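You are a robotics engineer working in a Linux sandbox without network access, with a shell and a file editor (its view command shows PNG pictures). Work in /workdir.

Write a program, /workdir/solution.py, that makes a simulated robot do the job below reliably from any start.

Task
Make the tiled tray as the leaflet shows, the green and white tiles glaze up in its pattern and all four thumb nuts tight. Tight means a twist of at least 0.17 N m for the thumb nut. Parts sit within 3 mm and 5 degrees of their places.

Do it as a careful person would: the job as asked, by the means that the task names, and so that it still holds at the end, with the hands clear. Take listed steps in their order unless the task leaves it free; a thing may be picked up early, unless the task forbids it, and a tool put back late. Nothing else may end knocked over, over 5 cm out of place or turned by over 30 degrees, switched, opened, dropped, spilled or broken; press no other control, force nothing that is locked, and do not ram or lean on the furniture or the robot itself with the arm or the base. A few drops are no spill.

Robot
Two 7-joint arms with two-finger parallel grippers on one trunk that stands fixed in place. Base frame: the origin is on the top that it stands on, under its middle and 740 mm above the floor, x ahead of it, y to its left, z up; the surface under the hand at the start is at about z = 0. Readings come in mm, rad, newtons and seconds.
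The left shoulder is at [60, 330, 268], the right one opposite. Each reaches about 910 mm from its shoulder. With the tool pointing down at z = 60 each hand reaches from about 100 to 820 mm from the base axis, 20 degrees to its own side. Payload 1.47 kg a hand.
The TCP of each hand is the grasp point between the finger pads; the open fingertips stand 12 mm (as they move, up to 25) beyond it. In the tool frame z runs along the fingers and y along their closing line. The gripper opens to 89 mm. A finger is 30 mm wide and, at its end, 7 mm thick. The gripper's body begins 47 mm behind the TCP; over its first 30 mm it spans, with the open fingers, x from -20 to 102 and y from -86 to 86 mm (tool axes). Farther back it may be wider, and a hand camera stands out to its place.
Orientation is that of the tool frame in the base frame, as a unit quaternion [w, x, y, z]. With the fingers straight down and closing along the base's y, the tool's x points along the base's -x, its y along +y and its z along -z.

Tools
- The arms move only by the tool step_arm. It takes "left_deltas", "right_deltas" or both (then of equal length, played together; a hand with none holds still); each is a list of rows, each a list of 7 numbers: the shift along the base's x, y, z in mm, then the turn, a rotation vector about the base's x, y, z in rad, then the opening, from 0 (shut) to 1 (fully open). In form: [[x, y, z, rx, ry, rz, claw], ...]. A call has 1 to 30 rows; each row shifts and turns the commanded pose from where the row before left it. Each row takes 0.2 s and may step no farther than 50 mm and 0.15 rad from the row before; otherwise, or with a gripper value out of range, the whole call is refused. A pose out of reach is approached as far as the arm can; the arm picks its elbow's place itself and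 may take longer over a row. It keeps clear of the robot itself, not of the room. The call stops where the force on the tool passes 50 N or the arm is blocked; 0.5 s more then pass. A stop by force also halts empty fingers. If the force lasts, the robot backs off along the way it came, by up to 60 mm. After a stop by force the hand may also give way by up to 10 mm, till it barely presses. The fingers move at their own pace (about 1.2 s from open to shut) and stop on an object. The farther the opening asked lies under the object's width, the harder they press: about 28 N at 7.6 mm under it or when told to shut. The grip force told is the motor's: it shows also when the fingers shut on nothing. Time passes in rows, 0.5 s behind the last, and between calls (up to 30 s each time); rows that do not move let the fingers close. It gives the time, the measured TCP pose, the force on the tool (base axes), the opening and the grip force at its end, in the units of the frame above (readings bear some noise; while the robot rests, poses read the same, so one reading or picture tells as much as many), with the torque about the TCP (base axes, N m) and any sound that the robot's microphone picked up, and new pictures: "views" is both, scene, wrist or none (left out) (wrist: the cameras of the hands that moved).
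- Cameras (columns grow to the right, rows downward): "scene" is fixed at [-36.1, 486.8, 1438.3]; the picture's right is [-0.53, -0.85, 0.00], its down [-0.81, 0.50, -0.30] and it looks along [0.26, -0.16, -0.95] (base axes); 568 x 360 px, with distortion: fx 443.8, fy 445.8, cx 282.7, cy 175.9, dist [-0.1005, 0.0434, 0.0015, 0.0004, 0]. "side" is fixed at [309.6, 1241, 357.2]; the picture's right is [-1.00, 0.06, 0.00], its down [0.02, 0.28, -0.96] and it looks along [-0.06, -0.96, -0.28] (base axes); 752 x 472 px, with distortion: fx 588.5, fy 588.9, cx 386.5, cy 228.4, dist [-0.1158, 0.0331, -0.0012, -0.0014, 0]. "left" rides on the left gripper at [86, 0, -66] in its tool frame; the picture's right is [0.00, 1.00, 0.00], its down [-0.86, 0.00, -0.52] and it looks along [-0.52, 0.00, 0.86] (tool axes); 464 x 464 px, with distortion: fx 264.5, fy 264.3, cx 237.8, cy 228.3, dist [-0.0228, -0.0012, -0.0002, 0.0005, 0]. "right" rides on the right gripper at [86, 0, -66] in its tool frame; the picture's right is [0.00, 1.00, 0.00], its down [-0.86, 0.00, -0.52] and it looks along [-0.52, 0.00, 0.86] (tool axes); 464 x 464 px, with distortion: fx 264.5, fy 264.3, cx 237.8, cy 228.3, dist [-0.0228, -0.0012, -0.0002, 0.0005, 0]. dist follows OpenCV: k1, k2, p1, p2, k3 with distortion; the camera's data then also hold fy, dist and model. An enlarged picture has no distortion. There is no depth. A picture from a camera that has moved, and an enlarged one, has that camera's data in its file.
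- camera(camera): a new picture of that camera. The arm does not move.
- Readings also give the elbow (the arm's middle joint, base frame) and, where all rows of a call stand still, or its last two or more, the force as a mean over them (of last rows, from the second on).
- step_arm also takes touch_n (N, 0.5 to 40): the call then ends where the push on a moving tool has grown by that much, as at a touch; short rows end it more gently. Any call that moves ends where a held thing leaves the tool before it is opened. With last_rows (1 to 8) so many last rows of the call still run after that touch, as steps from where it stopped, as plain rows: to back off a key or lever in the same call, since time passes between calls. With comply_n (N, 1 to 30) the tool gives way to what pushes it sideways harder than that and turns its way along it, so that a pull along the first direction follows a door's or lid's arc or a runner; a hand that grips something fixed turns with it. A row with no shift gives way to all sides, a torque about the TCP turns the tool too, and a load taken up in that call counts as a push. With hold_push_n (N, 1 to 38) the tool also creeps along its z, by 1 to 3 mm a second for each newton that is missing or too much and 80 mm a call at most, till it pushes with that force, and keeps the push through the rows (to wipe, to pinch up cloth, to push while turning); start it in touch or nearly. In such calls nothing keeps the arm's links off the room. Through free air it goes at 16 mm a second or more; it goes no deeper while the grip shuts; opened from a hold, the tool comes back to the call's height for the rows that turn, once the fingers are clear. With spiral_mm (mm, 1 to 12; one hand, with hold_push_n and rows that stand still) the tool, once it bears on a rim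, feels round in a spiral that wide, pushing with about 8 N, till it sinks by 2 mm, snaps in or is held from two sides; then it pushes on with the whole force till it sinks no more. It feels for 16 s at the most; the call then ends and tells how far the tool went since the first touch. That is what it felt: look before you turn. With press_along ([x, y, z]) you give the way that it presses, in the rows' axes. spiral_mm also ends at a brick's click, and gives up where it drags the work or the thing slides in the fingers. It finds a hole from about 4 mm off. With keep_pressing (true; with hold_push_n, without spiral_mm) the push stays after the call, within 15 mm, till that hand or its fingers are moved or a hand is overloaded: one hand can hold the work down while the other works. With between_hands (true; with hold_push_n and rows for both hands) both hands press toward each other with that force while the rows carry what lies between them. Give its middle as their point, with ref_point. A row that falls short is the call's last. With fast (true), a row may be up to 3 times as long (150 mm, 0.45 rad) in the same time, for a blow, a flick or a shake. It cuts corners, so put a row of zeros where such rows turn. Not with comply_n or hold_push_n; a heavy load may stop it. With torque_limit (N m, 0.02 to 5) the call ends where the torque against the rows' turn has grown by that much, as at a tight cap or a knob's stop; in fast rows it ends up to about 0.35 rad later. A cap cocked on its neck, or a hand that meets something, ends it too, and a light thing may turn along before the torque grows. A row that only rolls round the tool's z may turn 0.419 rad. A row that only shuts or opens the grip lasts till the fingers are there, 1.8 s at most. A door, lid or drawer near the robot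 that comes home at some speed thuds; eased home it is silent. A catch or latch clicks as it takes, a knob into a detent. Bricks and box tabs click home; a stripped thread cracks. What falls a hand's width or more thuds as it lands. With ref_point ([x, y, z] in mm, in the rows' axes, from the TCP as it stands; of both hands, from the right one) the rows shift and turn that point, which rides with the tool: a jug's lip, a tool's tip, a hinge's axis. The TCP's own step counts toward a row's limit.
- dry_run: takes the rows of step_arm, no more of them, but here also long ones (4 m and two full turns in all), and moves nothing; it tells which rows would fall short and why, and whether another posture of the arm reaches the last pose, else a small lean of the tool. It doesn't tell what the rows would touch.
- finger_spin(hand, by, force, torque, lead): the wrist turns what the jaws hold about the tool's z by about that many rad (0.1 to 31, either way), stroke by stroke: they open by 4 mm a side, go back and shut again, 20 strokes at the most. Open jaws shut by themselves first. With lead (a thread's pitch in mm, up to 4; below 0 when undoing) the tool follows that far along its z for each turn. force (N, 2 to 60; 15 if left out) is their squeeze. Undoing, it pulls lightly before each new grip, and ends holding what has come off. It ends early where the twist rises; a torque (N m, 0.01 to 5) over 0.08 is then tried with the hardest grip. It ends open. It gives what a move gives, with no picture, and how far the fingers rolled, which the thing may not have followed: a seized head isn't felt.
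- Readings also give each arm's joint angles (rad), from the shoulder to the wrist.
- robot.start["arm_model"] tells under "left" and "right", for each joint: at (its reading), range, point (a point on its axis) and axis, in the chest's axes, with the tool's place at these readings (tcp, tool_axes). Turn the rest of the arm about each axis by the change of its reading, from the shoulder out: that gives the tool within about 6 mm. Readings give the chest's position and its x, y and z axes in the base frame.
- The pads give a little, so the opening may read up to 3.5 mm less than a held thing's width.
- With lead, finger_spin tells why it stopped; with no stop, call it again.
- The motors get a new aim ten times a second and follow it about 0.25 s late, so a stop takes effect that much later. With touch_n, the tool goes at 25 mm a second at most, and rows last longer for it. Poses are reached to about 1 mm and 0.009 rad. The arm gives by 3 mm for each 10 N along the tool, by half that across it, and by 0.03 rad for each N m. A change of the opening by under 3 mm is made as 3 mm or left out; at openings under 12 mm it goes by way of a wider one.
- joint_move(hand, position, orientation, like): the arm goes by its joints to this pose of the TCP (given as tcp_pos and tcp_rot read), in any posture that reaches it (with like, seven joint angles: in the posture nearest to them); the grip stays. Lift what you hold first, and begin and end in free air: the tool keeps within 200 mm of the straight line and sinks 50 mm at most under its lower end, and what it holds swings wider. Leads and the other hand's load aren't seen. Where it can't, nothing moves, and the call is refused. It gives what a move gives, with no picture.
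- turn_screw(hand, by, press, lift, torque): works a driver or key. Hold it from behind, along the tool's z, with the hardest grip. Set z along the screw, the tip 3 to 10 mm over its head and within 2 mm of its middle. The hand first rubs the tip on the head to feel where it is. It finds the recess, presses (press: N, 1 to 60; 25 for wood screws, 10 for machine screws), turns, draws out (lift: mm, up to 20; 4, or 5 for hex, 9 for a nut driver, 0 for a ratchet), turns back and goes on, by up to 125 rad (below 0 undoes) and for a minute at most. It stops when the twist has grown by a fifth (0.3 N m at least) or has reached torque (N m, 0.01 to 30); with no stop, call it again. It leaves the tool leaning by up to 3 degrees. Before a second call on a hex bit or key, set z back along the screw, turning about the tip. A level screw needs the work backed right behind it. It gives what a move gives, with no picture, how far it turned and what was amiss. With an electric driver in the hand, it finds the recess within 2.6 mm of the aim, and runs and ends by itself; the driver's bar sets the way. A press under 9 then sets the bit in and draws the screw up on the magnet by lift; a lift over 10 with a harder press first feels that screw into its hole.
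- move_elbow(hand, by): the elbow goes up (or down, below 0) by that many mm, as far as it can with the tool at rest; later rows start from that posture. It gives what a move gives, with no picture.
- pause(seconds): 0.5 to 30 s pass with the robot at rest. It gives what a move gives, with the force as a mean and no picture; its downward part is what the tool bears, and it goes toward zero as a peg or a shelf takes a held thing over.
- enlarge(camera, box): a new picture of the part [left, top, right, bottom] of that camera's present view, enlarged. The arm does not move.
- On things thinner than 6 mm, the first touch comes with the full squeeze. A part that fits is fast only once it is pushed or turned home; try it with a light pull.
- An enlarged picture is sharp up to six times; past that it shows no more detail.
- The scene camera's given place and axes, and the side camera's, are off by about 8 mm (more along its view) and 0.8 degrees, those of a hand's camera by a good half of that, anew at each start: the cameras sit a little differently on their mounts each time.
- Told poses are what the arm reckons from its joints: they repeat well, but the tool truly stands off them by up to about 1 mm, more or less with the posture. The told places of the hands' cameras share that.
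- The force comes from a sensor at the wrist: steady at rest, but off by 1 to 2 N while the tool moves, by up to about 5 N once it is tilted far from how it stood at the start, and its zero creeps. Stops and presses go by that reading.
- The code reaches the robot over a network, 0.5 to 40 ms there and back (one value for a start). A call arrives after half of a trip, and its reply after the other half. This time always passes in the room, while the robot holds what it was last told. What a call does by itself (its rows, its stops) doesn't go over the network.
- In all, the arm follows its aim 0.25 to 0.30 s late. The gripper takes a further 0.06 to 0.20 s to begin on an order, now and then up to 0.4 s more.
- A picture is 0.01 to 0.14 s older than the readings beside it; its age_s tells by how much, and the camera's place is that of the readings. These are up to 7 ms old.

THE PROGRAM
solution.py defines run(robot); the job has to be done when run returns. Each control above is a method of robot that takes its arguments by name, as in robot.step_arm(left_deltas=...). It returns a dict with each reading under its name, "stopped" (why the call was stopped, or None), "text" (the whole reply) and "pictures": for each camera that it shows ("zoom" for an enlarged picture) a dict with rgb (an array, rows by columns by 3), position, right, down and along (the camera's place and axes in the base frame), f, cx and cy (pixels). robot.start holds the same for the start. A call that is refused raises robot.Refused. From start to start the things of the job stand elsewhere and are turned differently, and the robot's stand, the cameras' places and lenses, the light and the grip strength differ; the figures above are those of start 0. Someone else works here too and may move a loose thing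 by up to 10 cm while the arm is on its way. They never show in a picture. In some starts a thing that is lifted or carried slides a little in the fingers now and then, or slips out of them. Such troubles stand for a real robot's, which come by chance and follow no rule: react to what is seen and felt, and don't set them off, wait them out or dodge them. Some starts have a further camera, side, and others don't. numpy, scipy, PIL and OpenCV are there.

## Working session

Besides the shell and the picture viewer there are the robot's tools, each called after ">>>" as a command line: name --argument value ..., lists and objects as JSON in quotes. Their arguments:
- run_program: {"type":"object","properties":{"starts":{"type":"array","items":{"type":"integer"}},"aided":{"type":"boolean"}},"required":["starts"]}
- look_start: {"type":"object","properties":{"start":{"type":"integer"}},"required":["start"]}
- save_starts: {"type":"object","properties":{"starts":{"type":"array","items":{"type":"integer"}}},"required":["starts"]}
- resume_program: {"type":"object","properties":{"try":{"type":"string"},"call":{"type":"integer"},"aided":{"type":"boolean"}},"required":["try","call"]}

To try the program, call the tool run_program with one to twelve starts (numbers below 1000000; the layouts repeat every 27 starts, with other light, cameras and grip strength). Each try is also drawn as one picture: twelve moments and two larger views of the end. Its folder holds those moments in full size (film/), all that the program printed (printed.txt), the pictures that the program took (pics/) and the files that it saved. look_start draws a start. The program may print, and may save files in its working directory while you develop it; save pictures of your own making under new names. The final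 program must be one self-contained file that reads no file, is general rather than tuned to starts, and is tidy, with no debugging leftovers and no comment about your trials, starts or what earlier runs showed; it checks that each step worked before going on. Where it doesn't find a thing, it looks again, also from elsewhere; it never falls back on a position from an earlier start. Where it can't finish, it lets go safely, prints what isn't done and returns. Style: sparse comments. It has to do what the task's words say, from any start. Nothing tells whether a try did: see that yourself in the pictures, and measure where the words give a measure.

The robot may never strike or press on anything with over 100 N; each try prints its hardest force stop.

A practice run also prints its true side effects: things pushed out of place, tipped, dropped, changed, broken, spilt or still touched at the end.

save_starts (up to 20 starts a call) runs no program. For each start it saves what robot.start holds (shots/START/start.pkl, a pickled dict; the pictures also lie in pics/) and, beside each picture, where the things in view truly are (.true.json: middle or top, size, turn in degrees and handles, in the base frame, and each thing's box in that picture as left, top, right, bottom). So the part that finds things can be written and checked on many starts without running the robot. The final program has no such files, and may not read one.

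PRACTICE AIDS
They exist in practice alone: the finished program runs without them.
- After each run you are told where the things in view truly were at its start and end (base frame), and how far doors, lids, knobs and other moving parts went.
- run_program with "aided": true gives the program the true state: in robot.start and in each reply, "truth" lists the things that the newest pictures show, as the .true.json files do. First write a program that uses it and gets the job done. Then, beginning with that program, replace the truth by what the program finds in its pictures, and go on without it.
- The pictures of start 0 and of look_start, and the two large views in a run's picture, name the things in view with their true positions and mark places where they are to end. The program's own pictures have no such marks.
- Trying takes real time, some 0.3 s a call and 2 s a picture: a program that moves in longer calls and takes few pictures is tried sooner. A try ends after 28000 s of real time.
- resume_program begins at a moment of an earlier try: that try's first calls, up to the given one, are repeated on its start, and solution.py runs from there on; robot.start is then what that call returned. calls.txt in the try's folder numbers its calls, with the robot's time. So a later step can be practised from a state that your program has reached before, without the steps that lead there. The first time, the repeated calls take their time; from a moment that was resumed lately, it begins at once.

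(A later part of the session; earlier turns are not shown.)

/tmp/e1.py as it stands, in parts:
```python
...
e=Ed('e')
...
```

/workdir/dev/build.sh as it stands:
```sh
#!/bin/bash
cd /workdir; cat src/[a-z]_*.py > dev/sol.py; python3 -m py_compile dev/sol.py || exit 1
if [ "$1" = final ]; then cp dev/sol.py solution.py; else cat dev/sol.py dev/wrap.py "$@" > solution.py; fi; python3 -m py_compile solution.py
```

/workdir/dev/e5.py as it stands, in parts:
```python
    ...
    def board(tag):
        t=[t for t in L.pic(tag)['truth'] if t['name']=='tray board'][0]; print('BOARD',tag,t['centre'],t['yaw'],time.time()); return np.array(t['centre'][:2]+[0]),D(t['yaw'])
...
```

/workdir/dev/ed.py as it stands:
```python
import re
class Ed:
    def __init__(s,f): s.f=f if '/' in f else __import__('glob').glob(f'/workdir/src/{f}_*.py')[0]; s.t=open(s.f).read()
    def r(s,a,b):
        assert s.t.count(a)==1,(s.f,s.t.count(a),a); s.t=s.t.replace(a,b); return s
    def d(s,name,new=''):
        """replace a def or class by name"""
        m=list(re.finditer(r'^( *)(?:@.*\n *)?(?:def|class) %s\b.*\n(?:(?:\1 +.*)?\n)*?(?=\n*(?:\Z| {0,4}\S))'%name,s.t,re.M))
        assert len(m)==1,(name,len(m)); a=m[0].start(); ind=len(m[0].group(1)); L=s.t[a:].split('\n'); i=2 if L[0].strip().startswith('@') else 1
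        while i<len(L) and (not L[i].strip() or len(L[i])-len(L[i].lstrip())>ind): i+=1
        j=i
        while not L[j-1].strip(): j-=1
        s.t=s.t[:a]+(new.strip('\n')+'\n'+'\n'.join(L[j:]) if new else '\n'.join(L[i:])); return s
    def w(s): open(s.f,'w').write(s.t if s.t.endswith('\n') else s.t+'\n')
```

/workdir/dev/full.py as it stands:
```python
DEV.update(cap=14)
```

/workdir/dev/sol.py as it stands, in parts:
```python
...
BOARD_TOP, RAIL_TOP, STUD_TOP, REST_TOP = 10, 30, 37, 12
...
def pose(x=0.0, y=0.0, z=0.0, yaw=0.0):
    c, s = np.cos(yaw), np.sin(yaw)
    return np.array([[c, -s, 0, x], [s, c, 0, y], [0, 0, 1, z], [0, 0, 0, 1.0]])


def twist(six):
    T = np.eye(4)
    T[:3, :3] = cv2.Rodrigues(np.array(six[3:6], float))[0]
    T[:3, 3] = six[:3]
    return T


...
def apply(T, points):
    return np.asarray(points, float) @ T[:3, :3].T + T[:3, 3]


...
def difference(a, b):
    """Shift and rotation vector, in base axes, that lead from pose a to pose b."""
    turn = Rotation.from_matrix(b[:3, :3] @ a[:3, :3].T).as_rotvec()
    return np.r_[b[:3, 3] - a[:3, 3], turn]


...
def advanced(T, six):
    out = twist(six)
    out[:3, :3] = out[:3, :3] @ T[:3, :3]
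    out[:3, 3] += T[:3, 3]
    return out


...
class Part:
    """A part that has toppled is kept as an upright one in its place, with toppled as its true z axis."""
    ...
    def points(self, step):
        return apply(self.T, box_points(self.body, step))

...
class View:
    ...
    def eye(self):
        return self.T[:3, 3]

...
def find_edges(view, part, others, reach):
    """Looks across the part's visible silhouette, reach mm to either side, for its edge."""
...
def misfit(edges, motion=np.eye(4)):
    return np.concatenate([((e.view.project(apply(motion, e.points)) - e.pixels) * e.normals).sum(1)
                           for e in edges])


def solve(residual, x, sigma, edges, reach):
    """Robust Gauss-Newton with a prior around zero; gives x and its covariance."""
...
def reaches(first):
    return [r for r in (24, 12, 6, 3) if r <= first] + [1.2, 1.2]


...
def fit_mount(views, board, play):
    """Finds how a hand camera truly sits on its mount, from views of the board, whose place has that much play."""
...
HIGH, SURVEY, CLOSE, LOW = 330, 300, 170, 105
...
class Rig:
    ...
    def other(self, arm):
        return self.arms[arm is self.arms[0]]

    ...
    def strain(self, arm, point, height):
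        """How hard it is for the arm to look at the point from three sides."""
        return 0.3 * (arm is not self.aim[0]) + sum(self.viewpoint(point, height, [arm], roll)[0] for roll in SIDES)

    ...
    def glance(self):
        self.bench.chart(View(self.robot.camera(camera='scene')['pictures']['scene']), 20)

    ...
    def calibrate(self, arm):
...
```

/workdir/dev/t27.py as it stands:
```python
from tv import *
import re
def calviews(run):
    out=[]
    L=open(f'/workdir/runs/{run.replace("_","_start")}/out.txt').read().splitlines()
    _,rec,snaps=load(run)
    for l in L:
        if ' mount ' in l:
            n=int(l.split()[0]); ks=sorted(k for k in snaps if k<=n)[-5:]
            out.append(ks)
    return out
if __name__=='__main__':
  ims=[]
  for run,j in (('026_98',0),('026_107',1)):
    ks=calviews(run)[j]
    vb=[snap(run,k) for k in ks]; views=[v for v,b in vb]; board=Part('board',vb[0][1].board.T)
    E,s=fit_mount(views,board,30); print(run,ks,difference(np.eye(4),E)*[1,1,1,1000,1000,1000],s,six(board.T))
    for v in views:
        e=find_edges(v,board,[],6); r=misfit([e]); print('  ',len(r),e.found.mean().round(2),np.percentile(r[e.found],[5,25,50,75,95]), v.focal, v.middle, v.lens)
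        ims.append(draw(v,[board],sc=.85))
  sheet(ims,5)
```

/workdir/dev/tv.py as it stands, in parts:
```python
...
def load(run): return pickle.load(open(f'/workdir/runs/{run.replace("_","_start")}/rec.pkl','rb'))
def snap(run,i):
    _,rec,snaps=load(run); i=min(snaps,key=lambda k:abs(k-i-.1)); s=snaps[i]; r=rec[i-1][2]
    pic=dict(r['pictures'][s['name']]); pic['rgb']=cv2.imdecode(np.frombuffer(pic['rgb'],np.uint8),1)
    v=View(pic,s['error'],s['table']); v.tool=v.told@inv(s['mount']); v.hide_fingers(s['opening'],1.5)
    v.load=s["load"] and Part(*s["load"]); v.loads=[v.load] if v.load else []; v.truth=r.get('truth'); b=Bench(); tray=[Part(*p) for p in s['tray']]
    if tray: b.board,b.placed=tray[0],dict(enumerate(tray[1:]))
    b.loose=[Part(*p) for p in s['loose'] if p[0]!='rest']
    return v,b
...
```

View /workdir/dev/a.png

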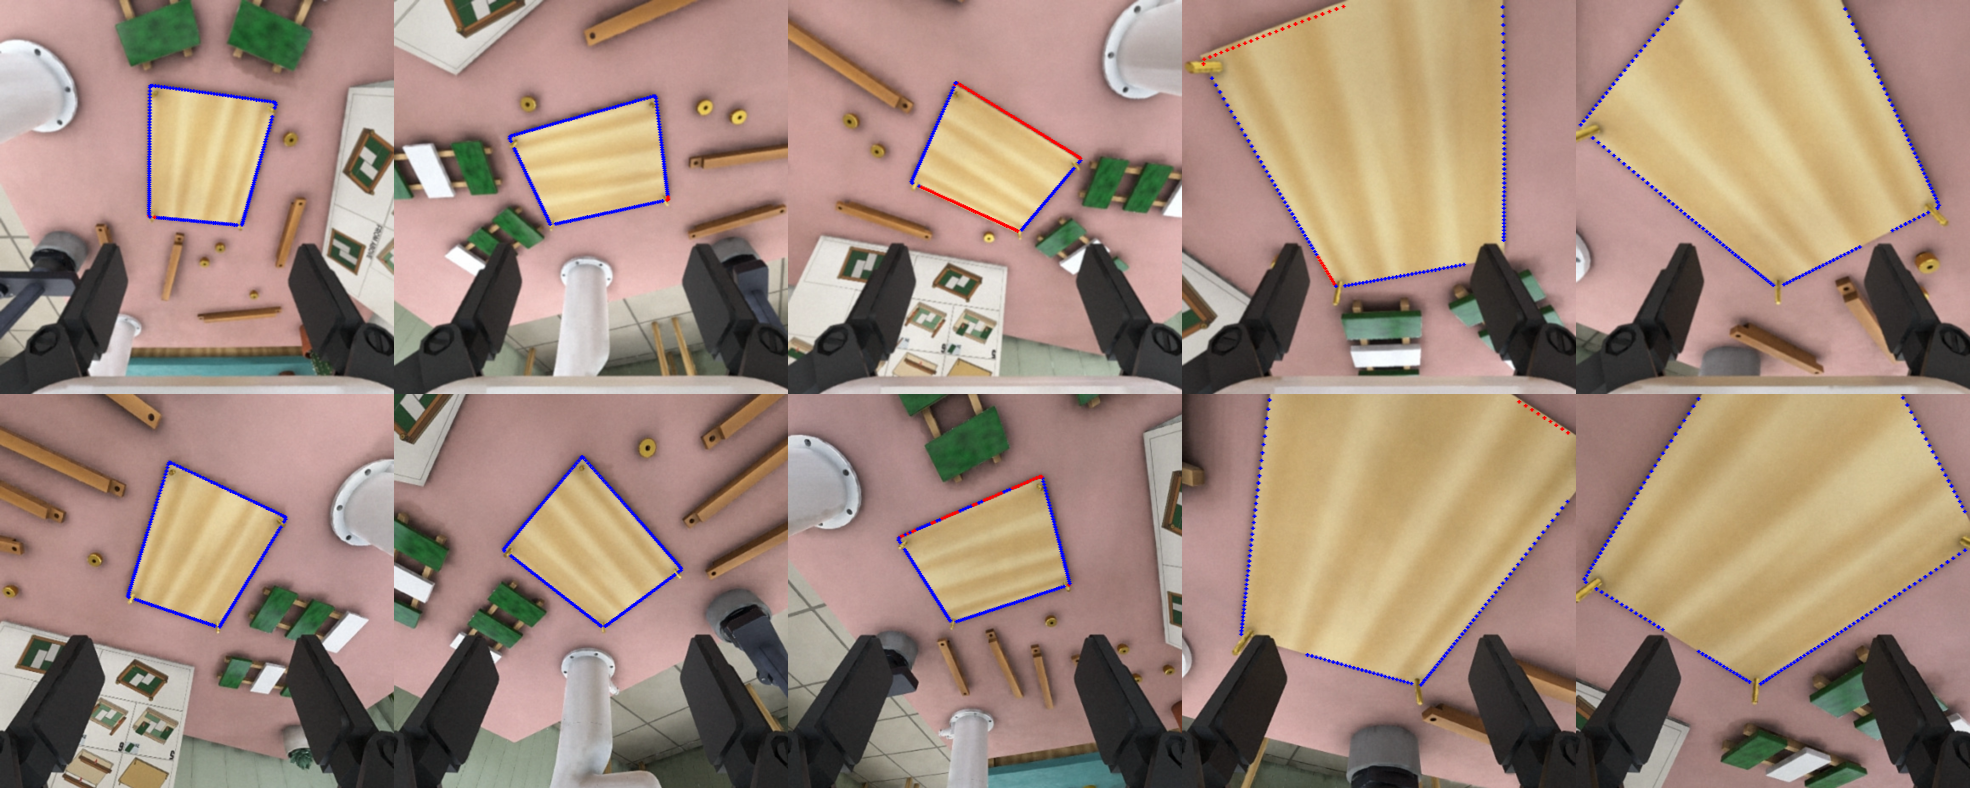

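```bash
cd /workdir/dev; cat > t28.py <<'EOF'
from t27 import *
def fm(views, board, play, tilt, zp=1e-3):
    start, x = board.T, np.zeros(12)
    sigma = np.array([8, 8, 8, 0.012, 0.012, 0.012, play, play, 0.2, tilt, tilt, zp])
    def place(y):
        for v in views:
            v.T = advanced(v.tool,[0,0,y[11],y[9],y[10],0]) @ inv(v.tool) @ v.told @ twist(y)
        return start @ pose(y[6], y[7], 0, y[8])
    for r in [24] + reaches(24):
        undo = inv(board.T)
        edges = [find_edges(v, board, [], r) for v in views]
        x, c = solve(lambda y: misfit(edges, place(y) @ undo), x, sigma, edges, r)
        board.T = place(x)
    close = [e.found & (abs(misfit([e], board.T @ undo)) < 1.7 * e.view.focal[0] / e.view.eye[2]) for e in edges]
    rms=[np.sqrt(np.mean(np.minimum(misfit([e], board.T @ undo)[e.found]**2,9))) for e in edges]
    return x, min(good.sum() / max(len(good), 30) for good in close), np.array(rms)
import glob
for d in sorted(glob.glob('/workdir/runs/02[56]_*')):
    run=d.split('/')[-1].replace('start','')
    _,rec,snaps=load(run)
    for ks in calviews(run)[:2]:
      for tilt,zp in ((1e-5,1e-3),(0.01,1e-3),(0.01,2)):
        vb=[snap(run,k) for k in ks]; views=[v for v,b in vb]; board=Part('board',vb[0][1].board.T)
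        x,s,rms=fm(views,board,30,tilt,zp)
        t=[t for t in views[0].truth or [] if t['name'].endswith('board')]
        print(run,snaps[ks[0]]['name'][0],(x[[0,1,2,3,4,5,9,10,11]]*[1,1,1,1e3,1e3,1e3,1e3,1e3,1]).round(1),'%.2f'%s,rms, (board.centre-(t[0]['centre'] if t else 0))[:2].round(1))
EOF
python3 t28.py
```

```text
025_32 l [ 5.4  4.8  5.6  0.3 -4.8  6.4 -0.   0.  -0. ] 0.75 [0.46 0.42 0.75 0.23 0.21] [253.2 342.9]
025_32 l [ 5.7  5.1  5.6  1.2 -5.4  6.2 -0.9  0.9 -0. ] 0.82 [0.45 0.43 0.71 0.21 0.19] [253.  342.7]
025_32 l [ 5.7  5.2  5.5  1.2 -5.4  6.2 -0.9  0.9 -0.2] 0.82 [0.45 0.43 0.71 0.21 0.19] [253.  342.7]
025_32 r [ 0.2 -2.6  2.2  8.4  3.  -5.8 -0.   0.  -0. ] 0.70 [1.49 1.14 1.1  0.33 0.2 ] [253.9 343.3]
025_32 r [ 0.8 -2.7  2.2  7.8  0.1 -2.6 -1.4  3.4 -0. ] 0.69 [1.37 1.19 1.15 0.18 0.21] [253.5 343.1]
025_32 r [ 0.8 -2.6  2.   7.8  0.1 -2.6 -1.4  3.4 -0.3] 0.69 [1.37 1.19 1.15 0.18 0.21] [253.5 343.1]
025_57 l [-0.5 -0.3 -1.  -0.7 10.9 -0.6 -0.  -0.   0. ] 0.82 [0.6  0.43 0.74 0.16 0.14] [363.7 328.8]
025_57 l [-0.3 -0.4 -1.  -0.8 10.4 -1.9 -1.1 -1.1  0. ] 0.89 [0.6  0.42 0.67 0.18 0.14] [364.  328.6]
025_57 l [-0.3 -0.5 -0.9 -0.8 10.4 -1.9 -1.1 -1.1  0.2] 0.89 [0.6  0.42 0.67 0.18 0.14] [364.  328.6]
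025_57 r [-2.9 -1.  -0.7  0.5  1.6  0.2 -0.  -0.   0. ] 0.71 [0.74 1.05 1.04 0.47 0.26] [364.  328.6]
025_57 r [-3.3 -0.9 -0.6  0.6  2.9  0.5 -0.1 -1.3  0. ] 0.71 [0.78 1.06 1.05 0.47 0.26] [364.3 328.5]
025_57 r [-3.4 -1.  -0.5  0.6  2.9  0.5 -0.1 -1.4  0.1] 0.71 [0.78 1.06 1.04 0.45 0.26] [364.3 328.5]
025_59 l [-3.2  2.6  1.4 -0.8  5.7 14.4 -0.  -0.  -0. ] 0.95 [0.42 0.44 0.61 0.17 0.18] [253.4 343.3]
025_59 l [-3.1  2.6  1.4 -0.9  5.4 14.7 -0.3 -0.1 -0. ] 0.97 [0.42 0.44 0.61 0.17 0.18] [253.4 343.2]
025_59 l [-3.1  2.6  1.4 -0.9  5.4 14.7 -0.3 -0.1 -0.1] 0.97 [0.42 0.44 0.61 0.17 0.18] [253.4 343.2]
025_59 r [-4.7 -6.6 -3.7 -8.6  2.1 -7.6  0.  -0.   0. ] 0.84 [0.63 0.71 0.73 0.23 0.23] [256.9 345.3]
025_59 r [-9.5 -6.4 -4.  -5.8 12.3 -1.2 10.4 -5.1  0. ] 0.98 [0.39 0.48 0.51 0.22 0.21] [258.9 348.8]
025_59 r [-9.5 -6.5 -3.9 -5.8 12.3 -1.2 10.4 -5.1  0.1] 0.98 [0.39 0.48 0.51 0.22 0.21] [258.9 348.8]
025_77 l [-0.9  0.3  7.3  5.6  0.5  0.3 -0.  -0.   0. ] 0.74 [0.92 0.41 0.49 0.22 0.2 ] [283.3 308.8]
025_77 l [-0.8  0.2  7.3  4.8  0.6 -1.4 -0.6 -2.9  0. ] 0.74 [0.94 0.42 0.52 0.13 0.15] [284.  308.7]
025_77 l [-0.8  0.1  7.4  4.8  0.6 -1.4 -0.6 -2.9  0.2] 0.74 [0.94 0.42 0.52 0.13 0.15] [284.  308.7]
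025_77 r [-1.2 -3.3  6.5  2.1  6.8  9.9  0.  -0.  -0. ] 0.77 [0.99 0.99 0.23 0.34 0.31] [283.5 308.5]
025_77 r [-1.4 -3.3  6.5  2.2  7.4  9.9  0.1 -1.1 -0. ] 0.77 [1.01 0.97 0.24 0.32 0.28] [283.7 308.5]
025_77 r [-1.4 -3.   6.   2.2  7.4  9.9  0.1 -1.1 -0.6] 0.77 [1.01 0.97 0.24 0.32 0.28] [283.7 308.5]
026_100 r [-4.8  2.  -0.3  0.8  7.6 -0.8  0.  -0.   0. ] 0.99 [0.45 0.24 0.34 0.16 0.13] [-0.1  0.7]
026_100 r [-4.7  2.  -0.3  0.6  7.5 -1.7  0.9 -0.3  0. ] 0.99 [0.47 0.22 0.32 0.16 0.13] [-0.   0.9]
026_100 r [-4.7  2.  -0.3  0.6  7.5 -1.6  0.9 -0.3  0. ] 0.99 [0.47 0.22 0.32 0.16 0.13] [-0.   0.9]
026_100 l [-7.9  2.7 -1.1  5.8  3.1 -1.4 -0.  -0.   0. ] 0.99 [0.53 0.24 0.32 0.18 0.29] [0.3 0.9]
026_100 l [-7.9  2.4 -1.1  4.7  3.4 -2.7 -0.6 -2.2 -0. ] 0.92 [0.61 0.23 0.3  0.17 0.2 ] [0.6 0.8]
026_100 l [-7.9  2.5 -1.1  4.7  3.4 -2.7 -0.6 -2.2 -0. ] 0.92 [0.61 0.23 0.3  0.17 0.2 ] [0.6 0.8]
026_104 l [ 1.9 -0.5  9.6 -2.1  7.5  3.4  0.   0.  -0. ] 0.85 [0.69 0.35 0.38 0.21 0.21] [-0.1  0.3]
026_104 l [ 1.9 -0.4  9.6 -1.9  7.7  2.5  0.7  0.6 -0. ] 0.91 [0.65 0.35 0.38 0.2  0.2 ] [-0.3  0.4]
026_104 l [ 1.9 -0.2  9.3 -1.9  7.7  2.6  0.7  0.6 -0.4] 0.91 [0.65 0.35 0.38 0.2  0.2 ] [-0.3  0.4]
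026_104 r [ 1.6  4.4 -6.2 -5.9 -3.4 -1.4  0.   0.   0. ] 0.76 [0.87 0.9  0.16 0.15 0.13] [0.2 0.1]
026_104 r [ 1.6  4.6 -6.1 -5.2 -3.3 -1.5  0.7  0.5  0. ] 0.76 [0.87 0.9  0.15 0.15 0.13] [0.1 0.2]
026_104 r [ 1.6  4.4 -5.8 -5.2 -3.3 -1.5  0.7  0.5  0.4] 0.76 [0.87 0.9  0.15 0.15 0.13] [0.1 0.2]
026_107 r [-0.8 -6.2  6.5 -2.6  2.   1.1 -0.   0.  -0. ] 0.82 [0.6  0.75 0.25 0.2  0.15] [-0.   0.4]
026_107 r [-0.9 -6.3  6.4 -2.6  2.3  1.2 -0.3  0.9 -0. ] 0.82 [0.58 0.74 0.23 0.2  0.15] [-0.3  0.3]
026_107 r [-0.9 -6.   5.8 -2.6  2.3  1.2 -0.2  0.9 -0.6] 0.82 [0.58 0.74 0.23 0.2  0.15] [-0.3  0.3]
026_107 l [ 4.1 -0.2  9.3 -6.4 -3.7  2.3  0.  -0.  -0. ] 0.79 [0.25 0.18 0.85 0.81 0.28] [ 0.3 -1.7]
026_107 l [ 3.7  0.6  9.6 -4.2 -2.8  1.6  3.3 -2.1 -0. ] 0.87 [0.26 0.28 0.68 0.29 0.27] [ 1. -1.]
026_107 l [ 3.7  0.7  9.4 -4.2 -2.8  1.6  3.3 -2.1 -0.2] 0.87 [0.26 0.28 0.68 0.29 0.27] [ 1. -1.]
026_82 l [-2.2  1.2 -0.3  1.   7.6 -5.2  0.  -0.  -0. ] 0.82 [0.49 0.74 0.32 0.3  0.17] [0.9 0.1]
026_82 l [-2.5  1.1 -0.5  1.   7.9 -2.3  3.  -1.  -0. ] 0.94 [0.36 0.63 0.2  0.12 0.17] [1.1 0.7]
026_82 l [-2.5  1.2 -0.6  1.   7.9 -2.3  3.  -1.  -0.1] 0.94 [0.36 0.63 0.2  0.12 0.17] [1.1 0.7]
026_82 r [-2.  -3.  -0.5 -4.7  7.  -1.5 -0.  -0.  -0. ] 0.72 [1.05 1.02 0.95 0.32 0.37] [-1.3  0.7]
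026_82 r [-2.3 -2.8 -0.5 -3.5  7.6 -1.2  0.4 -1.9 -0. ] 0.72 [1.03 1.01 0.92 0.32 0.39] [-0.9  0.8]
026_82 r [-2.3 -2.7 -0.6 -3.6  7.6 -1.2  0.3 -1.9 -0.1] 0.72 [1.03 1.   0.91 0.32 0.39] [-0.9  0.7]
026_85 l [ 1.1  4.7 -4.2  2.6 -6.2 -6.1 -0.  -0.   0. ] 0.98 [0.25 0.5  0.45 0.22 0.22] [-0.4 -0. ]
026_85 l [ 1.   4.4 -4.2  1.5 -6.3 -5.3 -1.9 -2.   0. ] 0.97 [0.19 0.46 0.53 0.21 0.18] [-0.  -0.4]
026_85 l [ 1.   4.2 -3.9  1.5 -6.3 -5.3 -1.9 -2.   0.3] 0.97 [0.19 0.46 0.53 0.21 0.18] [-0.  -0.4]
026_85 r [-3.6  2.9  2.2  7.1 -3.3  5.6 -0.  -0.   0. ] 0.69 [0.54 0.88 0.26 0.33 0.32] [-0.2  0.2]
026_85 r [-3.6  2.6  2.1  5.9 -3.1  4.6 -1.1 -2.6  0. ] 0.71 [0.66 0.81 0.23 0.27 0.22] [ 0.2 -0.1]
026_85 r [-3.6  2.4  2.3  5.9 -3.1  4.6 -1.1 -2.6  0.2] 0.71 [0.66 0.81 0.23 0.27 0.22] [ 0.2 -0.1]
026_89 l [ 2.3 -2.4 -7.5  8.3  5.1 -3.2 -0.  -0.   0. ] 0.98 [0.21 0.37 0.54 0.18 0.19] [0.3 0.6]
026_89 l [ 2.3 -2.5 -7.5  7.9  5.3 -3.6 -0.8 -1.   0. ] 0.98 [0.21 0.34 0.55 0.18 0.18] [0.5 0.5]
026_89 l [ 2.3 -2.6 -7.3  7.9  5.3 -3.7 -0.8 -1.   0.3] 0.98 [0.21 0.34 0.56 0.18 0.18] [0.5 0.5]
026_89 r [ 2.2 -3.7 -2.6 -2.6 -6.1 -4.  -0.  -0.  -0. ] 0.77 [0.38 0.53 0.73 0.18 0.2 ] [-0.2  0.6]
026_89 r [ 2.2 -3.8 -2.7 -3.  -5.6 -6.7 -1.8 -1.6 -0. ] 0.90 [0.35 0.45 0.65 0.15 0.12] [0.1 0.2]
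026_89 r [ 2.2 -3.7 -2.8 -3.  -5.6 -6.7 -1.8 -1.6 -0.1] 0.90 [0.35 0.45 0.65 0.14 0.12] [0.1 0.2]
026_93 r [ 0.3 -0.1 -0.6 -1.1 -2.6  4.4 -0.   0.  -0. ] 0.99 [0.4  0.56 0.24 0.22 0.17] [0.3 0.3]
026_93 r [ 0.3 -0.  -0.6 -1.  -2.4  4.3 -1.2  0.2  0. ] 0.99 [0.4  0.6  0.21 0.19 0.14] [0.3 0.1]
026_93 r [ 0.3 -0.1 -0.4 -1.  -2.4  4.3 -1.2  0.2  0.2] 0.99 [0.4  0.6  0.21 0.19 0.14] [0.3 0.1]
026_93 l [ 1.7  0.4  6.6 -3.1 -2.8 -0.7 -0.  -0.  -0. ] 0.99 [0.62 0.38 0.38 0.18 0.24] [-0.1  0. ]
026_93 l [ 1.7  0.2  6.6 -4.1 -2.6 -2.  -2.3 -1.3 -0. ] 0.83 [0.71 0.3  0.36 0.17 0.22] [ 0.2 -0.3]
026_93 l [ 1.7  0.3  6.4 -4.1 -2.6 -2.  -2.3 -1.3 -0.2] 0.83 [0.71 0.3  0.36 0.17 0.22] [ 0.2 -0.3]
026_98 l [-3.1 -4.7 -6.6 -7.9 -1.4  5.5 -0.   0.   0. ] 0.46 [0.47 0.48 1.77 1.22 0.32] [1.5 2.4]
026_98 l [-2.5 -2.9 -5.7 -2.5 -1.3  2.6 -5.7  6.5  0. ] 0.71 [0.58 0.81 1.08 0.38 0.47] [0.3 0.5]
026_98 l [-2.5 -3.2 -5.1 -2.5 -1.3  2.7 -5.7  6.5  0.7] 0.71 [0.58 0.81 1.08 0.38 0.47] [0.3 0.5]
026_98 l [-2.5 -0.9 -4.8  2.2 -2.5  4.8 -0.   0.  -0. ] 0.51 [0.75 0.72 1.61 0.19 0.49] [1.6 2.2]
026_98 l [-3.  -2.4 -5.8 -1.6 -1.8 11.8 -6.5  5.2  0. ] 0.71 [0.46 0.72 1.31 0.31 0.35] [0.5 0.4]
026_98 l [-3.  -2.6 -5.4 -1.6 -1.8 11.8 -6.5  5.2  0.4] 0.71 [0.46 0.72 1.31 0.31 0.35] [0.5 0.4]
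```

```bash
cd /workdir/dev; cat > t29.py <<'EOF'
from t27 import *
def peredge(v,board):
    e=find_edges(v,board,[],6); r=misfit([e]); L=apply(inv(board.T),e.points); out=[]
    for nm,m in (('+x',L[:,0]>119),('-x',L[:,0]<-119),('+y',L[:,1]>94),('-y',L[:,1]<-94)):
        m=m&e.found&(abs(e.tangents[:,2])<.5)
        if m.sum()>3: out.append('%s%s%5.1f'%(nm,'B' if L[m,2].mean()<5 else ' ',np.median(r[m])))
        else: out.append(' '*8)
    return '  '.join(out)
for run,j in (('026_98',0),('026_82',1),('025_32',1),('026_104',1),('026_107',1)):
    _,rec,snaps=load(run); ks=calviews(run)[j]
    vb=[snap(run,k) for k in ks]; views=[v for v,b in vb]; board=Part('board',vb[0][1].board.T)
    E,s=fit_mount(views,board,30); print(run)
    for k,v in zip(ks,views):
        pic=rec[k-1][2]['pictures'][snaps[k]['name']]
        print('  ',k,rec[k-2][0],peredge(v,board),apply(inv(board.T),v.eye).round(),pic.get('age_s'))
EOF
python3 t29.py
```

```text
026_98
   13 joint_move +xB  0.2  -x   0.8  +y   0.0  -y   0.1 [165.  28. 370.] 0.097
   15 step_arm +x  -0.0  -x  -0.4  +y   0.2  -yB  0.6 [ -47. -167.  371.] 0.116
   19 joint_move +x  -0.7  -x  -0.4  +yB  2.8  -y  -1.9 [-95. 150. 370.] 0.119
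   21 step_arm +x  -0.2  -x  -5.7  +y  -0.3  -y  -0.8 [-88.  21. 178.] 0.106
   23 step_arm +x   0.1  -x   0.4  +y   0.2  -y   0.2 [ 64. -48. 177.] 0.102
026_82
   25 step_arm +x  -0.0  -x   0.2  +y   0.1  -yB  1.9 [  51. -233.  365.] 0.023
   27 step_arm +x   0.0  -x   0.1  +y   0.2  -yB  1.9 [  52. -234.  366.] 0.023
   30 step_arm +xB  2.0  -x  -0.2  +y   0.1  -y  -0.0 [238. -39. 366.] 0.021
   32 step_arm +xB -0.4  -x   0.0  +y  -0.1  -y  -0.0 [146.  34. 172.] 0.041
   35 step_arm +x  -0.0  -x  -0.3  +y  -0.1  -yB -0.1 [  33. -142.  170.] 0.028
025_32
   23 step_arm +x  -0.1  -xB  0.5  +y  -0.5  -yB  2.8 [-163. -265.  365.] 0.108
   26 step_arm +x   0.1  -x   0.0  +y   0.1  -yB  2.1 [  55. -232.  363.] 0.116
   28 step_arm +x   0.0  -x   0.1  +y   0.2  -yB  2.0 [  53. -233.  363.] 0.121
   31 step_arm +x   0.1  -x   0.5  +y   0.3  -y  -0.0 [ 95. -59. 169.] 0.135
   33 step_arm +x  -0.2  -x  -0.1  +y  -0.0  -y   0.0 [-47.  64. 169.] 0.118
026_104
   23 step_arm +xB  1.8  -x   0.1  +y   0.1  -y   0.1 [219. -89. 374.] 0.034
   25 step_arm +xB  1.9  -x  -0.0  +y   0.0  -y   0.2 [219. -89. 374.] 0.053
   27 step_arm +x   0.0  -x   0.0  +y  -0.0  -yB  0.2 [ 117. -115.  374.] 0.049
   30 step_arm +x  -0.1  -x   0.0  +y   0.1  -y   0.0 [ 71.  28. 180.] 0.023
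   32 step_arm +x  -0.1  -x  -0.1  +y  -0.0  -y  -0.0 [-70.  31. 180.] 0.024
026_107
   28 joint_move +x   0.3  -xB -0.1  +y   0.1  -y  -0.1 [-149.  -58.  360.] 0.114
   31 step_arm +x  -0.1  -x  -0.0  +y   0.1  -yB  0.1 [ 113. -113.  359.] 0.106
   35 joint_move +x  -0.2  -x  -0.2  +yB  1.4  -y  -0.5 [ 63. 150. 360.] 0.1
   37 step_arm +x  -2.8  -x   0.1  +y  -0.3  -y  -0.2 [ 69.  27. 165.] 0.088
   39 step_arm +x   0.1  -x   0.0  +y   0.2  -y   0.3 [-54. -47. 165.] 0.103
```

```bash
cd /workdir/dev; cat > t30.py <<'EOF'
from t27 import *
def Tof(r,n):
    T=pose(*r[n+'_tcp_pos']); T[:3,:3]=Rotation.from_quat(np.roll(r[n+'_tcp_rot'],-1)).as_matrix(); return T
for run,j in (('026_98',0),('026_98',1),('026_107',1),('026_85',0)):
    _,rec,snaps=load(run); ks=calviews(run)[j]; print(run)
    for k in ks:
        v,b=snap(run,k); n=snaps[k]['name']; r=rec[k-2][2]
        print(k,rec[k-2][0],difference(Tof(r,n),v.tool)*[1,1,1,1e3,1e3,1e3],round(rec[k-1][2].get('clock',0)-r['clock'],2),np.array(r[n+'_joint angles']),np.array(r[n+'_contact_force']), list(rec[k-1][2].keys())[:0])
print(rec[k-1][2]['text'])
EOF
python3 t30.py
```

```text
026_98
13 joint_move [-0.12 -0.05 -0.23  2.62 -0.62  0.68] -14.5 [ 0.17 -0.78  0.02  2.48  0.02  1.43  1.75] [-0.2  0.1  0.4] []
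15 step_arm [-0.1   0.33  0.07 -0.77 -0.94  1.88] -18.4 [ 0.67 -0.39 -0.17  2.21 -0.07  1.31  0.13] [ 0.   0.3 -0.1] []
19 joint_move [ 0.05 -0.2   0.31 -1.18  0.84  0.18] -24.9 [ 0.73 -0.84 -0.01  2.51 -0.01  1.47 -2.02] [0.  0.1 0.2] []
21 step_arm [ 0.23 -0.11  0.41  0.81 -2.97 -1.29] -27.7 [ 0.46 -0.44 -0.03  2.85 -0.01  0.73 -1.53] [ 0.1 -0.1  0.4] []
23 step_arm [-0.37  0.65 -0.13  1.68 -2.11  3.04] -32.8 [-0.   -0.51  0.56  2.84  0.38  0.78  1.  ] [ 0.1  0.1 -0.4] []
026_98
35 step_arm [ 0.27  0.36  0.07  1.13  1.65 -1.53] -43.8 [ 0.15 -0.78  0.03  2.48  0.03  1.44  1.74] [-0.1  0.   0.1] []
37 step_arm [-0.07  0.51 -0.11  0.25 -2.68  2.72] -47.7 [ 0.66 -0.4  -0.17  2.22 -0.07  1.31  0.13] [0.  0.5 0. ] []
41 joint_move [ 0.17  0.32  0.16 -0.38  0.22  1.37] -54.1 [ 0.74 -0.84 -0.01  2.51 -0.01  1.47 -2.01] [-0.2  0.5  0.3] []
43 step_arm [ 0.01 -0.54 -0.06  0.74  0.49 -2.34] -57.2 [ 0.46 -0.45 -0.03  2.85 -0.01  0.73 -1.52] [-0.1  0.4  0.4] []
45 step_arm [-0.17 -0.1  -0.45  3.32  2.55 -0.19] -64.8 [ 0.11 -0.46  0.44  2.84  0.28  0.74  1.87] [0.  0.  0.1] []
026_107
28 joint_move [ 0.1   0.22 -0.37  0.06  1.07  1.78] -41.0 [ 0.96 -0.74  0.06  2.46  0.04  1.43 -1.66] [0.1 0.2 0. ] []
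31 step_arm [-0.29  0.16  0.08 -0.5   0.9  -1.76] -47.4 [ 0.41 -0.42  0.28  2.23  0.12  1.33 -0.06] [0.3 0.  0.2] []
35 joint_move [-0.03 -0.02 -0.05  1.55 -0.66 -0.34] -53.5 [ 0.43 -0.79  0.04  2.48  0.02  1.44  1.73] [ 0.  -0.1  0. ] []
37 step_arm [-0.22 -0.   -0.18  0.06 -0.05  1.04] -55.9 [ 0.73 -0.47  0.08  2.87  0.05  0.74  1.24] [0.  0.  0.1] []
39 step_arm [-0.2   0.35 -0.32  0.68  0.82 -1.02] -60.8 [ 1.19 -0.51 -0.52  2.85 -0.35  0.78 -1.28] [0.3 0.2 0.1] []
026_85
11 step_arm [ 0.05 -0.1   0.62 -0.28  4.08 -3.2 ] -12.8 [ 0.   -0.78  0.19  2.47  0.13  1.44  1.3 ] [-0.1  0.   0. ] []
14 step_arm [-0.29  0.45  0.52  3.2   2.65 -1.41] -17.3 [ 0.42 -0.46  0.09  2.27  0.04  1.33  0.11] [0.  0.1 0. ] []
16 step_arm [ 0.23  0.22  0.06  2.21  0.1  -0.72] -21.3 [ 0.98 -0.76 -0.08  2.47 -0.06  1.44 -1.42] [ 0.1 -0.1  0. ] []
18 step_arm [-0.27  0.3   0.5   2.63 -2.48 -1.31] -23.4 [ 0.74 -0.53 -0.24  2.91 -0.17  0.77 -1.3 ] [ 0.1 -0.1  0.3] []
20 step_arm [-0.36  0.19  0.29  2.51  5.14 -2.41] -28.4 [ 0.27 -0.56  0.39  2.9   0.28  0.79  1.18] [ 0.1  0.1 -0.1] []
taken
```

```bash
cd /workdir/dev; cat > t28.py <<'EOF'
from t27 import *
def fm(views, board, play, tilt, fp=1e-6, vp=(1e-4,1e-7)):
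    n=len(views)
    start, x = board.T, np.zeros(14+6*n)
    sigma = np.array([8, 8, 8, 0.012, 0.012, 0.012, play, play, 0.2, tilt, tilt, fp, fp*200, fp*200]+([vp[0]]*3+[vp[1]]*3)*n)
    f0,c0=views[0].focal,views[0].middle
    def place(y):
        for i,v in enumerate(views):
            v.T = advanced(v.tool,np.array([0,0,0,y[9],y[10],0])+y[14+6*i:20+6*i]) @ inv(v.tool) @ v.told @ twist(y)
            v.focal=f0*(1+y[11]); v.middle=c0+y[12:14]
        return start @ pose(y[6], y[7], 0, y[8])
    for r in [24] + reaches(24):
        undo = inv(board.T)
        edges = [find_edges(v, board, [], r) for v in views]
        edges = [e._replace(found=e.found&(e.points[:,2]>8)) for e in edges]
        x, c = solve(lambda y: misfit(edges, place(y) @ undo), x, sigma, edges, r)
        board.T = place(x)
    rms=[np.sqrt(np.mean(np.minimum(misfit([e], board.T @ undo)[e.found]**2,9))) for e in edges]
    return x, np.array(rms)
import glob
if __name__=='__main__':
  for run,js in (('026_98',(0,1,2,3)),('026_107',(0,1,2)),('026_82',(0,1)),('026_85',(0,))):
    _,rec,snaps=load(run)
    for j in js:
      ks=calviews(run)[j]
      for tilt,fp in ((1e-5,1e-6),(0.01,1e-6),(1e-5,0.02)):
        vb=[snap(run,k) for k in ks]; views=[v for v,b in vb]; board=Part('board',vb[0][1].board.T)
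        x,rms=fm(views,board,30,tilt,fp)
        t=[t for t in views[0].truth or [] if t['name'].endswith('board')]
        print(run,snaps[ks[0]]['name'][0],(x[[0,1,2,3,4,5,9,10,11,12,13]]*[1,1,1,1e3,1e3,1e3,1e3,1e3,1e3,1,1]).round(1),rms, (board.centre-(t[0]['centre'] if t else 0))[:2].round(1))
EOF
python3 t28.py
```

```text
026_98 l [-3.  -5.1 -6.6 -9.8 -1.2  2.6 -0.   0.   0.  -0.  -0. ] [0.39 0.34 1.37 1.22 0.3 ] [1.5 2.4]
026_98 l [-2.3 -3.4 -5.7 -4.8 -1.9  0.3 -6.6  5.6  0.  -0.   0. ] [0.44 0.46 0.65 0.38 0.48] [0.4 0.4]
026_98 l [-2.9 -2.2 -5.5 -2.4  3.   8.1 -0.   0.  -2.9  1.3  1. ] [1.23 0.81 0.7  0.57 0.67] [1.3 1.4]
026_98 l [-2.4 -1.2 -4.7  0.1 -3.   4.9 -0.   0.  -0.   0.  -0. ] [0.61 0.33 1.02 0.24 0.52] [1.7 2.5]
026_98 l [-2.8 -2.5 -5.7 -2.7 -2.6 12.8 -6.3  4.2  0.  -0.   0. ] [0.41 0.37 0.74 0.29 0.32] [0.7 0.6]
026_98 l [-2.5 -1.4 -4.2  1.8  0.5  1.6 -0.   0.  -2.4  0.8 -0.5] [0.58 0.41 1.07 0.23 0.52] [1.7 2.4]
026_98 l [-4.  -4.2 -6.1 -5.7  3.3 -1.3 -0.   0.  -0.   0.  -0. ] [0.7  0.28 1.06 1.25 0.2 ] [1.9 1.7]
026_98 l [-3.  -2.7 -5.6 -1.3  1.1  0.2 -5.   6.5 -0.  -0.   0. ] [0.72 0.36 0.43 0.17 0.13] [0.5 0.2]
026_98 l [-3.6 -3.7 -5.2 -1.   3.9 -0.7 -0.   0.  -2.9  0.6 -1. ] [0.78 0.37 1.17 1.12 0.25] [1.7 1.4]
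026_98 l [ -2.3  -5.5  -6.5 -10.3  -3.    8.1  -0.    0.    0.    0.   -0. ] [1.68 0.27 0.38 0.2  0.62] [1.5 2.3]
026_98 l [-2.5 -3.  -5.4 -3.1 -0.8  7.8 -5.   7.2 -0.   0.   0. ] [0.44 0.43 0.49 0.31 0.27] [0.2 0.3]
026_98 l [ -4.4  -3.6  -5.8 -12.7  20.7 -21.7  -0.    0.    0.1   3.6   2.4] [0.95 0.33 0.97 0.51 0.61] [2.  1.1]
026_107 r [-0.8 -6.3  6.5 -3.2  2.1  0.3 -0.   0.  -0.  -0.   0. ] [0.21 0.32 0.14 0.18 0.14] [-0.1  0.3]
026_107 r [-0.9 -6.3  6.5 -3.1  2.1  0.4 -0.3  0.1 -0.  -0.   0. ] [0.21 0.32 0.14 0.17 0.13] [-0.1  0.3]
026_107 r [-0.8 -6.3  6.6 -4.5  1.9  0.4 -0.  -0.  -1.  -0.1  0.4] [0.21 0.31 0.13 0.14 0.15] [-0.   0.3]
026_107 l [ 4.1 -0.2  9.4 -6.6 -3.5  2.   0.  -0.   0.   0.   0. ] [0.24 0.15 0.46 0.76 0.28] [ 0.3 -1.7]
026_107 l [ 3.7  0.5  9.6 -4.7 -2.9  2.2  3.2 -2.2 -0.  -0.   0. ] [0.23 0.16 0.23 0.27 0.28] [ 1.1 -1. ]
026_107 l [ 4.2 -0.1  9.2 -6.4 -5.2  2.5  0.  -0.   1.1 -0.4  0. ] [0.27 0.15 0.42 0.66 0.29] [ 0.4 -1.7]
026_107 l [ 4.9 -0.5  9.6 -7.5 -7.6  8.4  0.  -0.  -0.  -0.  -0. ] [0.61 0.34 0.37 0.35 0.12] [ 0.6 -1.9]
026_107 l [ 4.7 -0.7  9.6 -8.8 -7.4  8.5  0.6 -3.2 -0.  -0.  -0. ] [0.36 0.38 0.36 0.21 0.14] [ 1.3 -1.8]
026_107 l [ 4.8 -0.4 10.1 -5.4 -9.8  9.4  0.  -0.  -2.5 -0.7 -0.4] [0.63 0.29 0.35 0.22 0.16] [ 0.7 -1.9]
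026_82 l [-2.2  1.  -0.3  0.2  7.7 -6.4  0.  -0.   0.  -0.   0. ] [0.35 0.23 0.32 0.24 0.15] [1.  0.2]
026_82 l [-2.4  1.  -0.4  0.3  8.  -4.1  2.5 -0.8  0.   0.   0. ] [0.27 0.25 0.22 0.12 0.14] [1.1 0.7]
026_82 l [-2.1  1.  -0.9 -2.8  5.5 -6.   0.  -0.   2.3 -0.5  0.8] [0.32 0.22 0.35 0.16 0.16] [1.  0.2]
026_82 r [-1.9 -3.2 -0.4 -5.2  7.  -1.   0.  -0.  -0.  -0.  -0. ] [0.15 0.17 0.23 0.21 0.17] [-1.4  0.8]
026_82 r [-2.9 -2.8 -0.4 -4.1  8.7  0.6 -0.7 -3.1 -0.  -0.  -0. ] [0.12 0.15 0.23 0.19 0.18] [-0.2  0.3]
026_82 r [-1.8 -2.5  0.2  0.5  3.8  1.7  0.  -0.  -2.1 -0.8 -1.2] [0.14 0.16 0.24 0.2  0.13] [-1.3  0.8]
026_85 l [ 1.1  4.5 -4.2  1.9 -6.1 -6.6 -0.  -0.  -0.   0.   0. ] [0.27 0.34 0.24 0.21 0.22] [-0.4 -0. ]
026_85 l [ 1.   4.2 -4.2  0.7 -6.  -6.6 -2.1 -2.2 -0.   0.   0. ] [0.19 0.32 0.14 0.16 0.16] [ 0.  -0.4]
026_85 l [ 1.   4.5 -3.8  1.  -4.7 -8.  -0.  -0.  -2.1  0.3  0.3] [0.28 0.38 0.23 0.2  0.21] [-0.4 -0. ]
```

```bash
cd /workdir/dev; python3 - <<'EOF'
import sys; sys.path.insert(0,'/workdir/dev')
from ed import Ed
Ed('a').d('fit_mount','''def fit_mount(views, board, play):
    """Finds how a hand camera truly sits on its mount, from views of the board, whose place has that much play.

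    The tool stands off its told pose too: by a tilt that all the views share, and by a little more in each.
    """
    sigma = np.r_[[8] * 3, [0.012] * 3, play, play, play / 150, 0.005, 0.005, ([0.25] * 3 + [0.0012] * 3) * len(views)]
    start, x = board.T, 0 * sigma

    def place(y):
        for v, own in zip(views, y[11:].reshape(-1, 6)):
            v.T = advanced(v.tool, own + [0, 0, 0, y[9], y[10], 0]) @ inv(v.tool) @ v.told @ twist(y)
        return start @ pose(y[6], y[7], 0, y[8])

    for r in [24] + reaches(24):
        undo = inv(board.T)
        edges = [find_edges(v, board, [], r) for v in views]
        edges = [e._replace(weights=e.points[:, 2] > BOARD_TOP - 2) for e in edges]  # the foot is lost in shadow
        x, _ = solve(lambda y: misfit(edges, place(y) @ undo), x, sigma, edges, r)
        board.T = place(x)
    close = [(e.found & (abs(misfit([e], board.T @ undo)) < 1.5))[e.weights] for e in edges]
    return twist(x), min(good.sum() / max(len(good), 30) for good in close)
''').w()
Ed('d').r("def calibrate(self, arm):","def calibrate(self, arm, play):").r("fit_mount(views, board, 0.05 if self.other(arm).calibrated else 30)","fit_mount(views, board, play)").r('''        for arm in sorted(self.arms, key=lambda arm: self.strain(arm, self.bench.board.centre, SURVEY)):
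            if not arm.calibrated:
                self.glance()
                self.calibrate(arm)
''','''            handier_first = sorted(self.arms, key=lambda arm: self.strain(arm, self.bench.board.centre, SURVEY))
            for arm, play in zip(handier_first, (30, 0.8)):
                self.glance()
                self.calibrate(arm, play)
''').w()
EOF
cd ..; dev/build.sh dev/full.py; cd dev; cat > t31.py <<'EOF'
from t27 import *
import glob
for d in sorted(glob.glob('/workdir/runs/02[56]_*')):
    run=d.split('/')[-1].replace('start','')
    _,rec,snaps=load(run); first=None
    for ks in calviews(run):
        vb=[snap(run,k) for k in ks]; views=[v for v,b in vb]; name=snaps[ks[0]]['name']
        second=first is not None and first[0]!=name
        board=Part('board',first[1] if second else vb[0][1].board.T); t0=time.time()
        E,s=fit_mount(views,board,.8 if second else 30); first=first or (name,board.T)
        t=[t for t in views[0].truth or [] if t['name'].endswith('board')]
        M=snaps[ks[0]]['mount']
        print(run,name[0],(difference(np.eye(4),E)*[1,1,1,1e3,1e3,1e3]).round(1),'%.2f'%s, (board.centre-(t[0]['centre'] if t else 0))[:2].round(1),'tcp',apply(M@E@inv(M),[0,0,30]).round(1),'%.1fs'%(time.time()-t0))
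EOF
python3 t31.py
```

```text
025_32 l [ 5.1  4.6  5.6 -0.6 -2.7 -0.5] 0.99 [253.2 342.8] tcp [-6.8  4.7 32.3] 0.5s
025_32 r [ 0.7 -3.1  2.2  6.6  0.4 -1.9] 0.98 [253.7 343.1] tcp [ 2.1  0.8 34.1] 0.5s
025_57 l [-0.3 -0.6 -1.  -1.7 10.3 -1.2] 0.99 [363.7 328.7] tcp [ 0.8  1.  29.3] 0.5s
025_57 r [-3.2 -0.6 -0.5  1.6  2.8 -2.6] 0.99 [363.8 328.8] tcp [ 0.9 -2.8 30. ] 0.5s
025_59 l [-3.7  2.3  1.5 -2.2  7.6  9.7] 0.99 [253.5 343.3] tcp [-3.  -2.9 29.9] 0.5s
025_59 r [-1.6 -2.9 -3.  -1.1  2.7  1.8] 0.99 [253.7 343. ] tcp [ 3.9 -1.3 28.9] 0.5s
025_77 l [-0.8  0.1  7.2  4.3  0.5 -1.1] 0.99 [283.7 308.7] tcp [-3.4 -0.7 36.5] 0.5s
025_77 r [-1.7 -3.2  6.5  2.7  8.2 12.4] 0.99 [283.8 308.6] tcp [-0.3 -0.9 37.4] 0.5s
026_100 r [-4.7  1.9 -0.3 -0.   7.   0.4] 0.99 [-0.   0.8] tcp [-1.5 -3.8 28.8] 0.5s
026_100 l [-7.8  2.2 -1.1  3.7  2.6 -1.1] 0.99 [0.4 0.8] tcp [-0.9 -7.4 28.2] 0.5s
026_104 l [ 1.9 -0.7  9.6 -3.   7.4  4.3] 0.99 [-0.3  0.4] tcp [-4.7  2.7 38.3] 0.5s
026_104 r [ 1.6  4.5 -6.2 -5.6 -3.  -1.9] 1.00 [0.1 0.3] tcp [-1.2  1.2 21.9] 0.5s
026_107 r [-0.8 -6.4  6.5 -3.3  2.1  0.5] 0.98 [-0.1  0.3] tcp [ 1.8 -0.6 38.6] 0.5s
026_107 l [ 3.8  0.5  9.7 -4.7 -3.6  4.3] 0.99 [ 0.6 -0.8] tcp [-5.9  3.2 37.6] 0.5s
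026_107 l [ 4.4 -0.2  9.7 -7.3 -5.8  5.8] 0.99 [ 0.8 -1.3] tcp [-5.6  3.5 37.7] 0.6s
026_107 l [ 4.   0.4  9.7 -5.1 -4.8  5. ] 0.99 [ 0.6 -0.7] tcp [-5.9  3.3 37.6] 0.5s
026_107 l [ 3.9  0.5  9.8 -4.4 -4.5  3.6] 1.00 [ 0.6 -0.9] tcp [-5.9  3.3 37.8] 0.5s
026_82 l [-2.3  0.9 -0.3  0.1  7.9 -5.1] 1.00 [0.9 0.6] tcp [-0.6 -1.1 29.3] 0.5s
026_82 r [-3.2 -2.4 -0.3 -3.1  9.1  0.8] 0.99 [0.  0.4] tcp [ 1.9 -2.  30.7] 0.5s
026_85 l [ 1.   4.  -4.2  0.1 -6.2 -6.3] 0.99 [-0.  -0.4] tcp [-1.2  0.4 24.3] 0.5s
026_85 r [-3.6  2.4  2.1  5.1 -3.1  4.3] 1.00 [ 0.1 -0.1] tcp [-2.6 -4.1 31. ] 0.5s
026_89 l [ 2.3 -2.7 -7.5  7.   4.7 -1.1] 0.99 [0.4 0.5] tcp [ 6.9  3.  25.6] 0.5s
026_89 r [ 2.2 -3.8 -2.7 -3.3 -6.1 -3.8] 0.99 [0.1 0.4] tcp [ 4.4  1.6 29.3] 0.5s
026_93 r [ 0.3 -0.1 -0.6 -1.4 -2.3  2.7] 1.00 [0.3 0.1] tcp [ 0.2 -0.1 29.4] 0.5s
026_93 l [ 1.8 -0.   6.6 -5.1 -3.3 -0. ] 0.99 [ 0.1 -0.2] tcp [-3.8  1.4 35.2] 0.5s
026_98 l [-2.6 -3.1 -5.8 -3.6 -1.5  4.5] 0.99 [0.4 0.4] tcp [ 5.3 -2.9 26.4] 0.5s
026_98 l [-3.  -2.7 -5.8 -2.8 -0.6  5.9] 0.99 [0.5 0.4] tcp [ 5.1 -3.2 26.2] 0.5s
026_98 l [-3.3 -3.1 -5.7 -3.1  2.1 -1.1] 0.99 [0.6 0.2] tcp [ 5.3 -3.  26.5] 0.5s
026_98 l [-2.9 -3.1 -5.4 -3.6  1.   3.3] 1.00 [0.4 0.3] tcp [ 5.1 -2.8 26.6] 0.5s
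```

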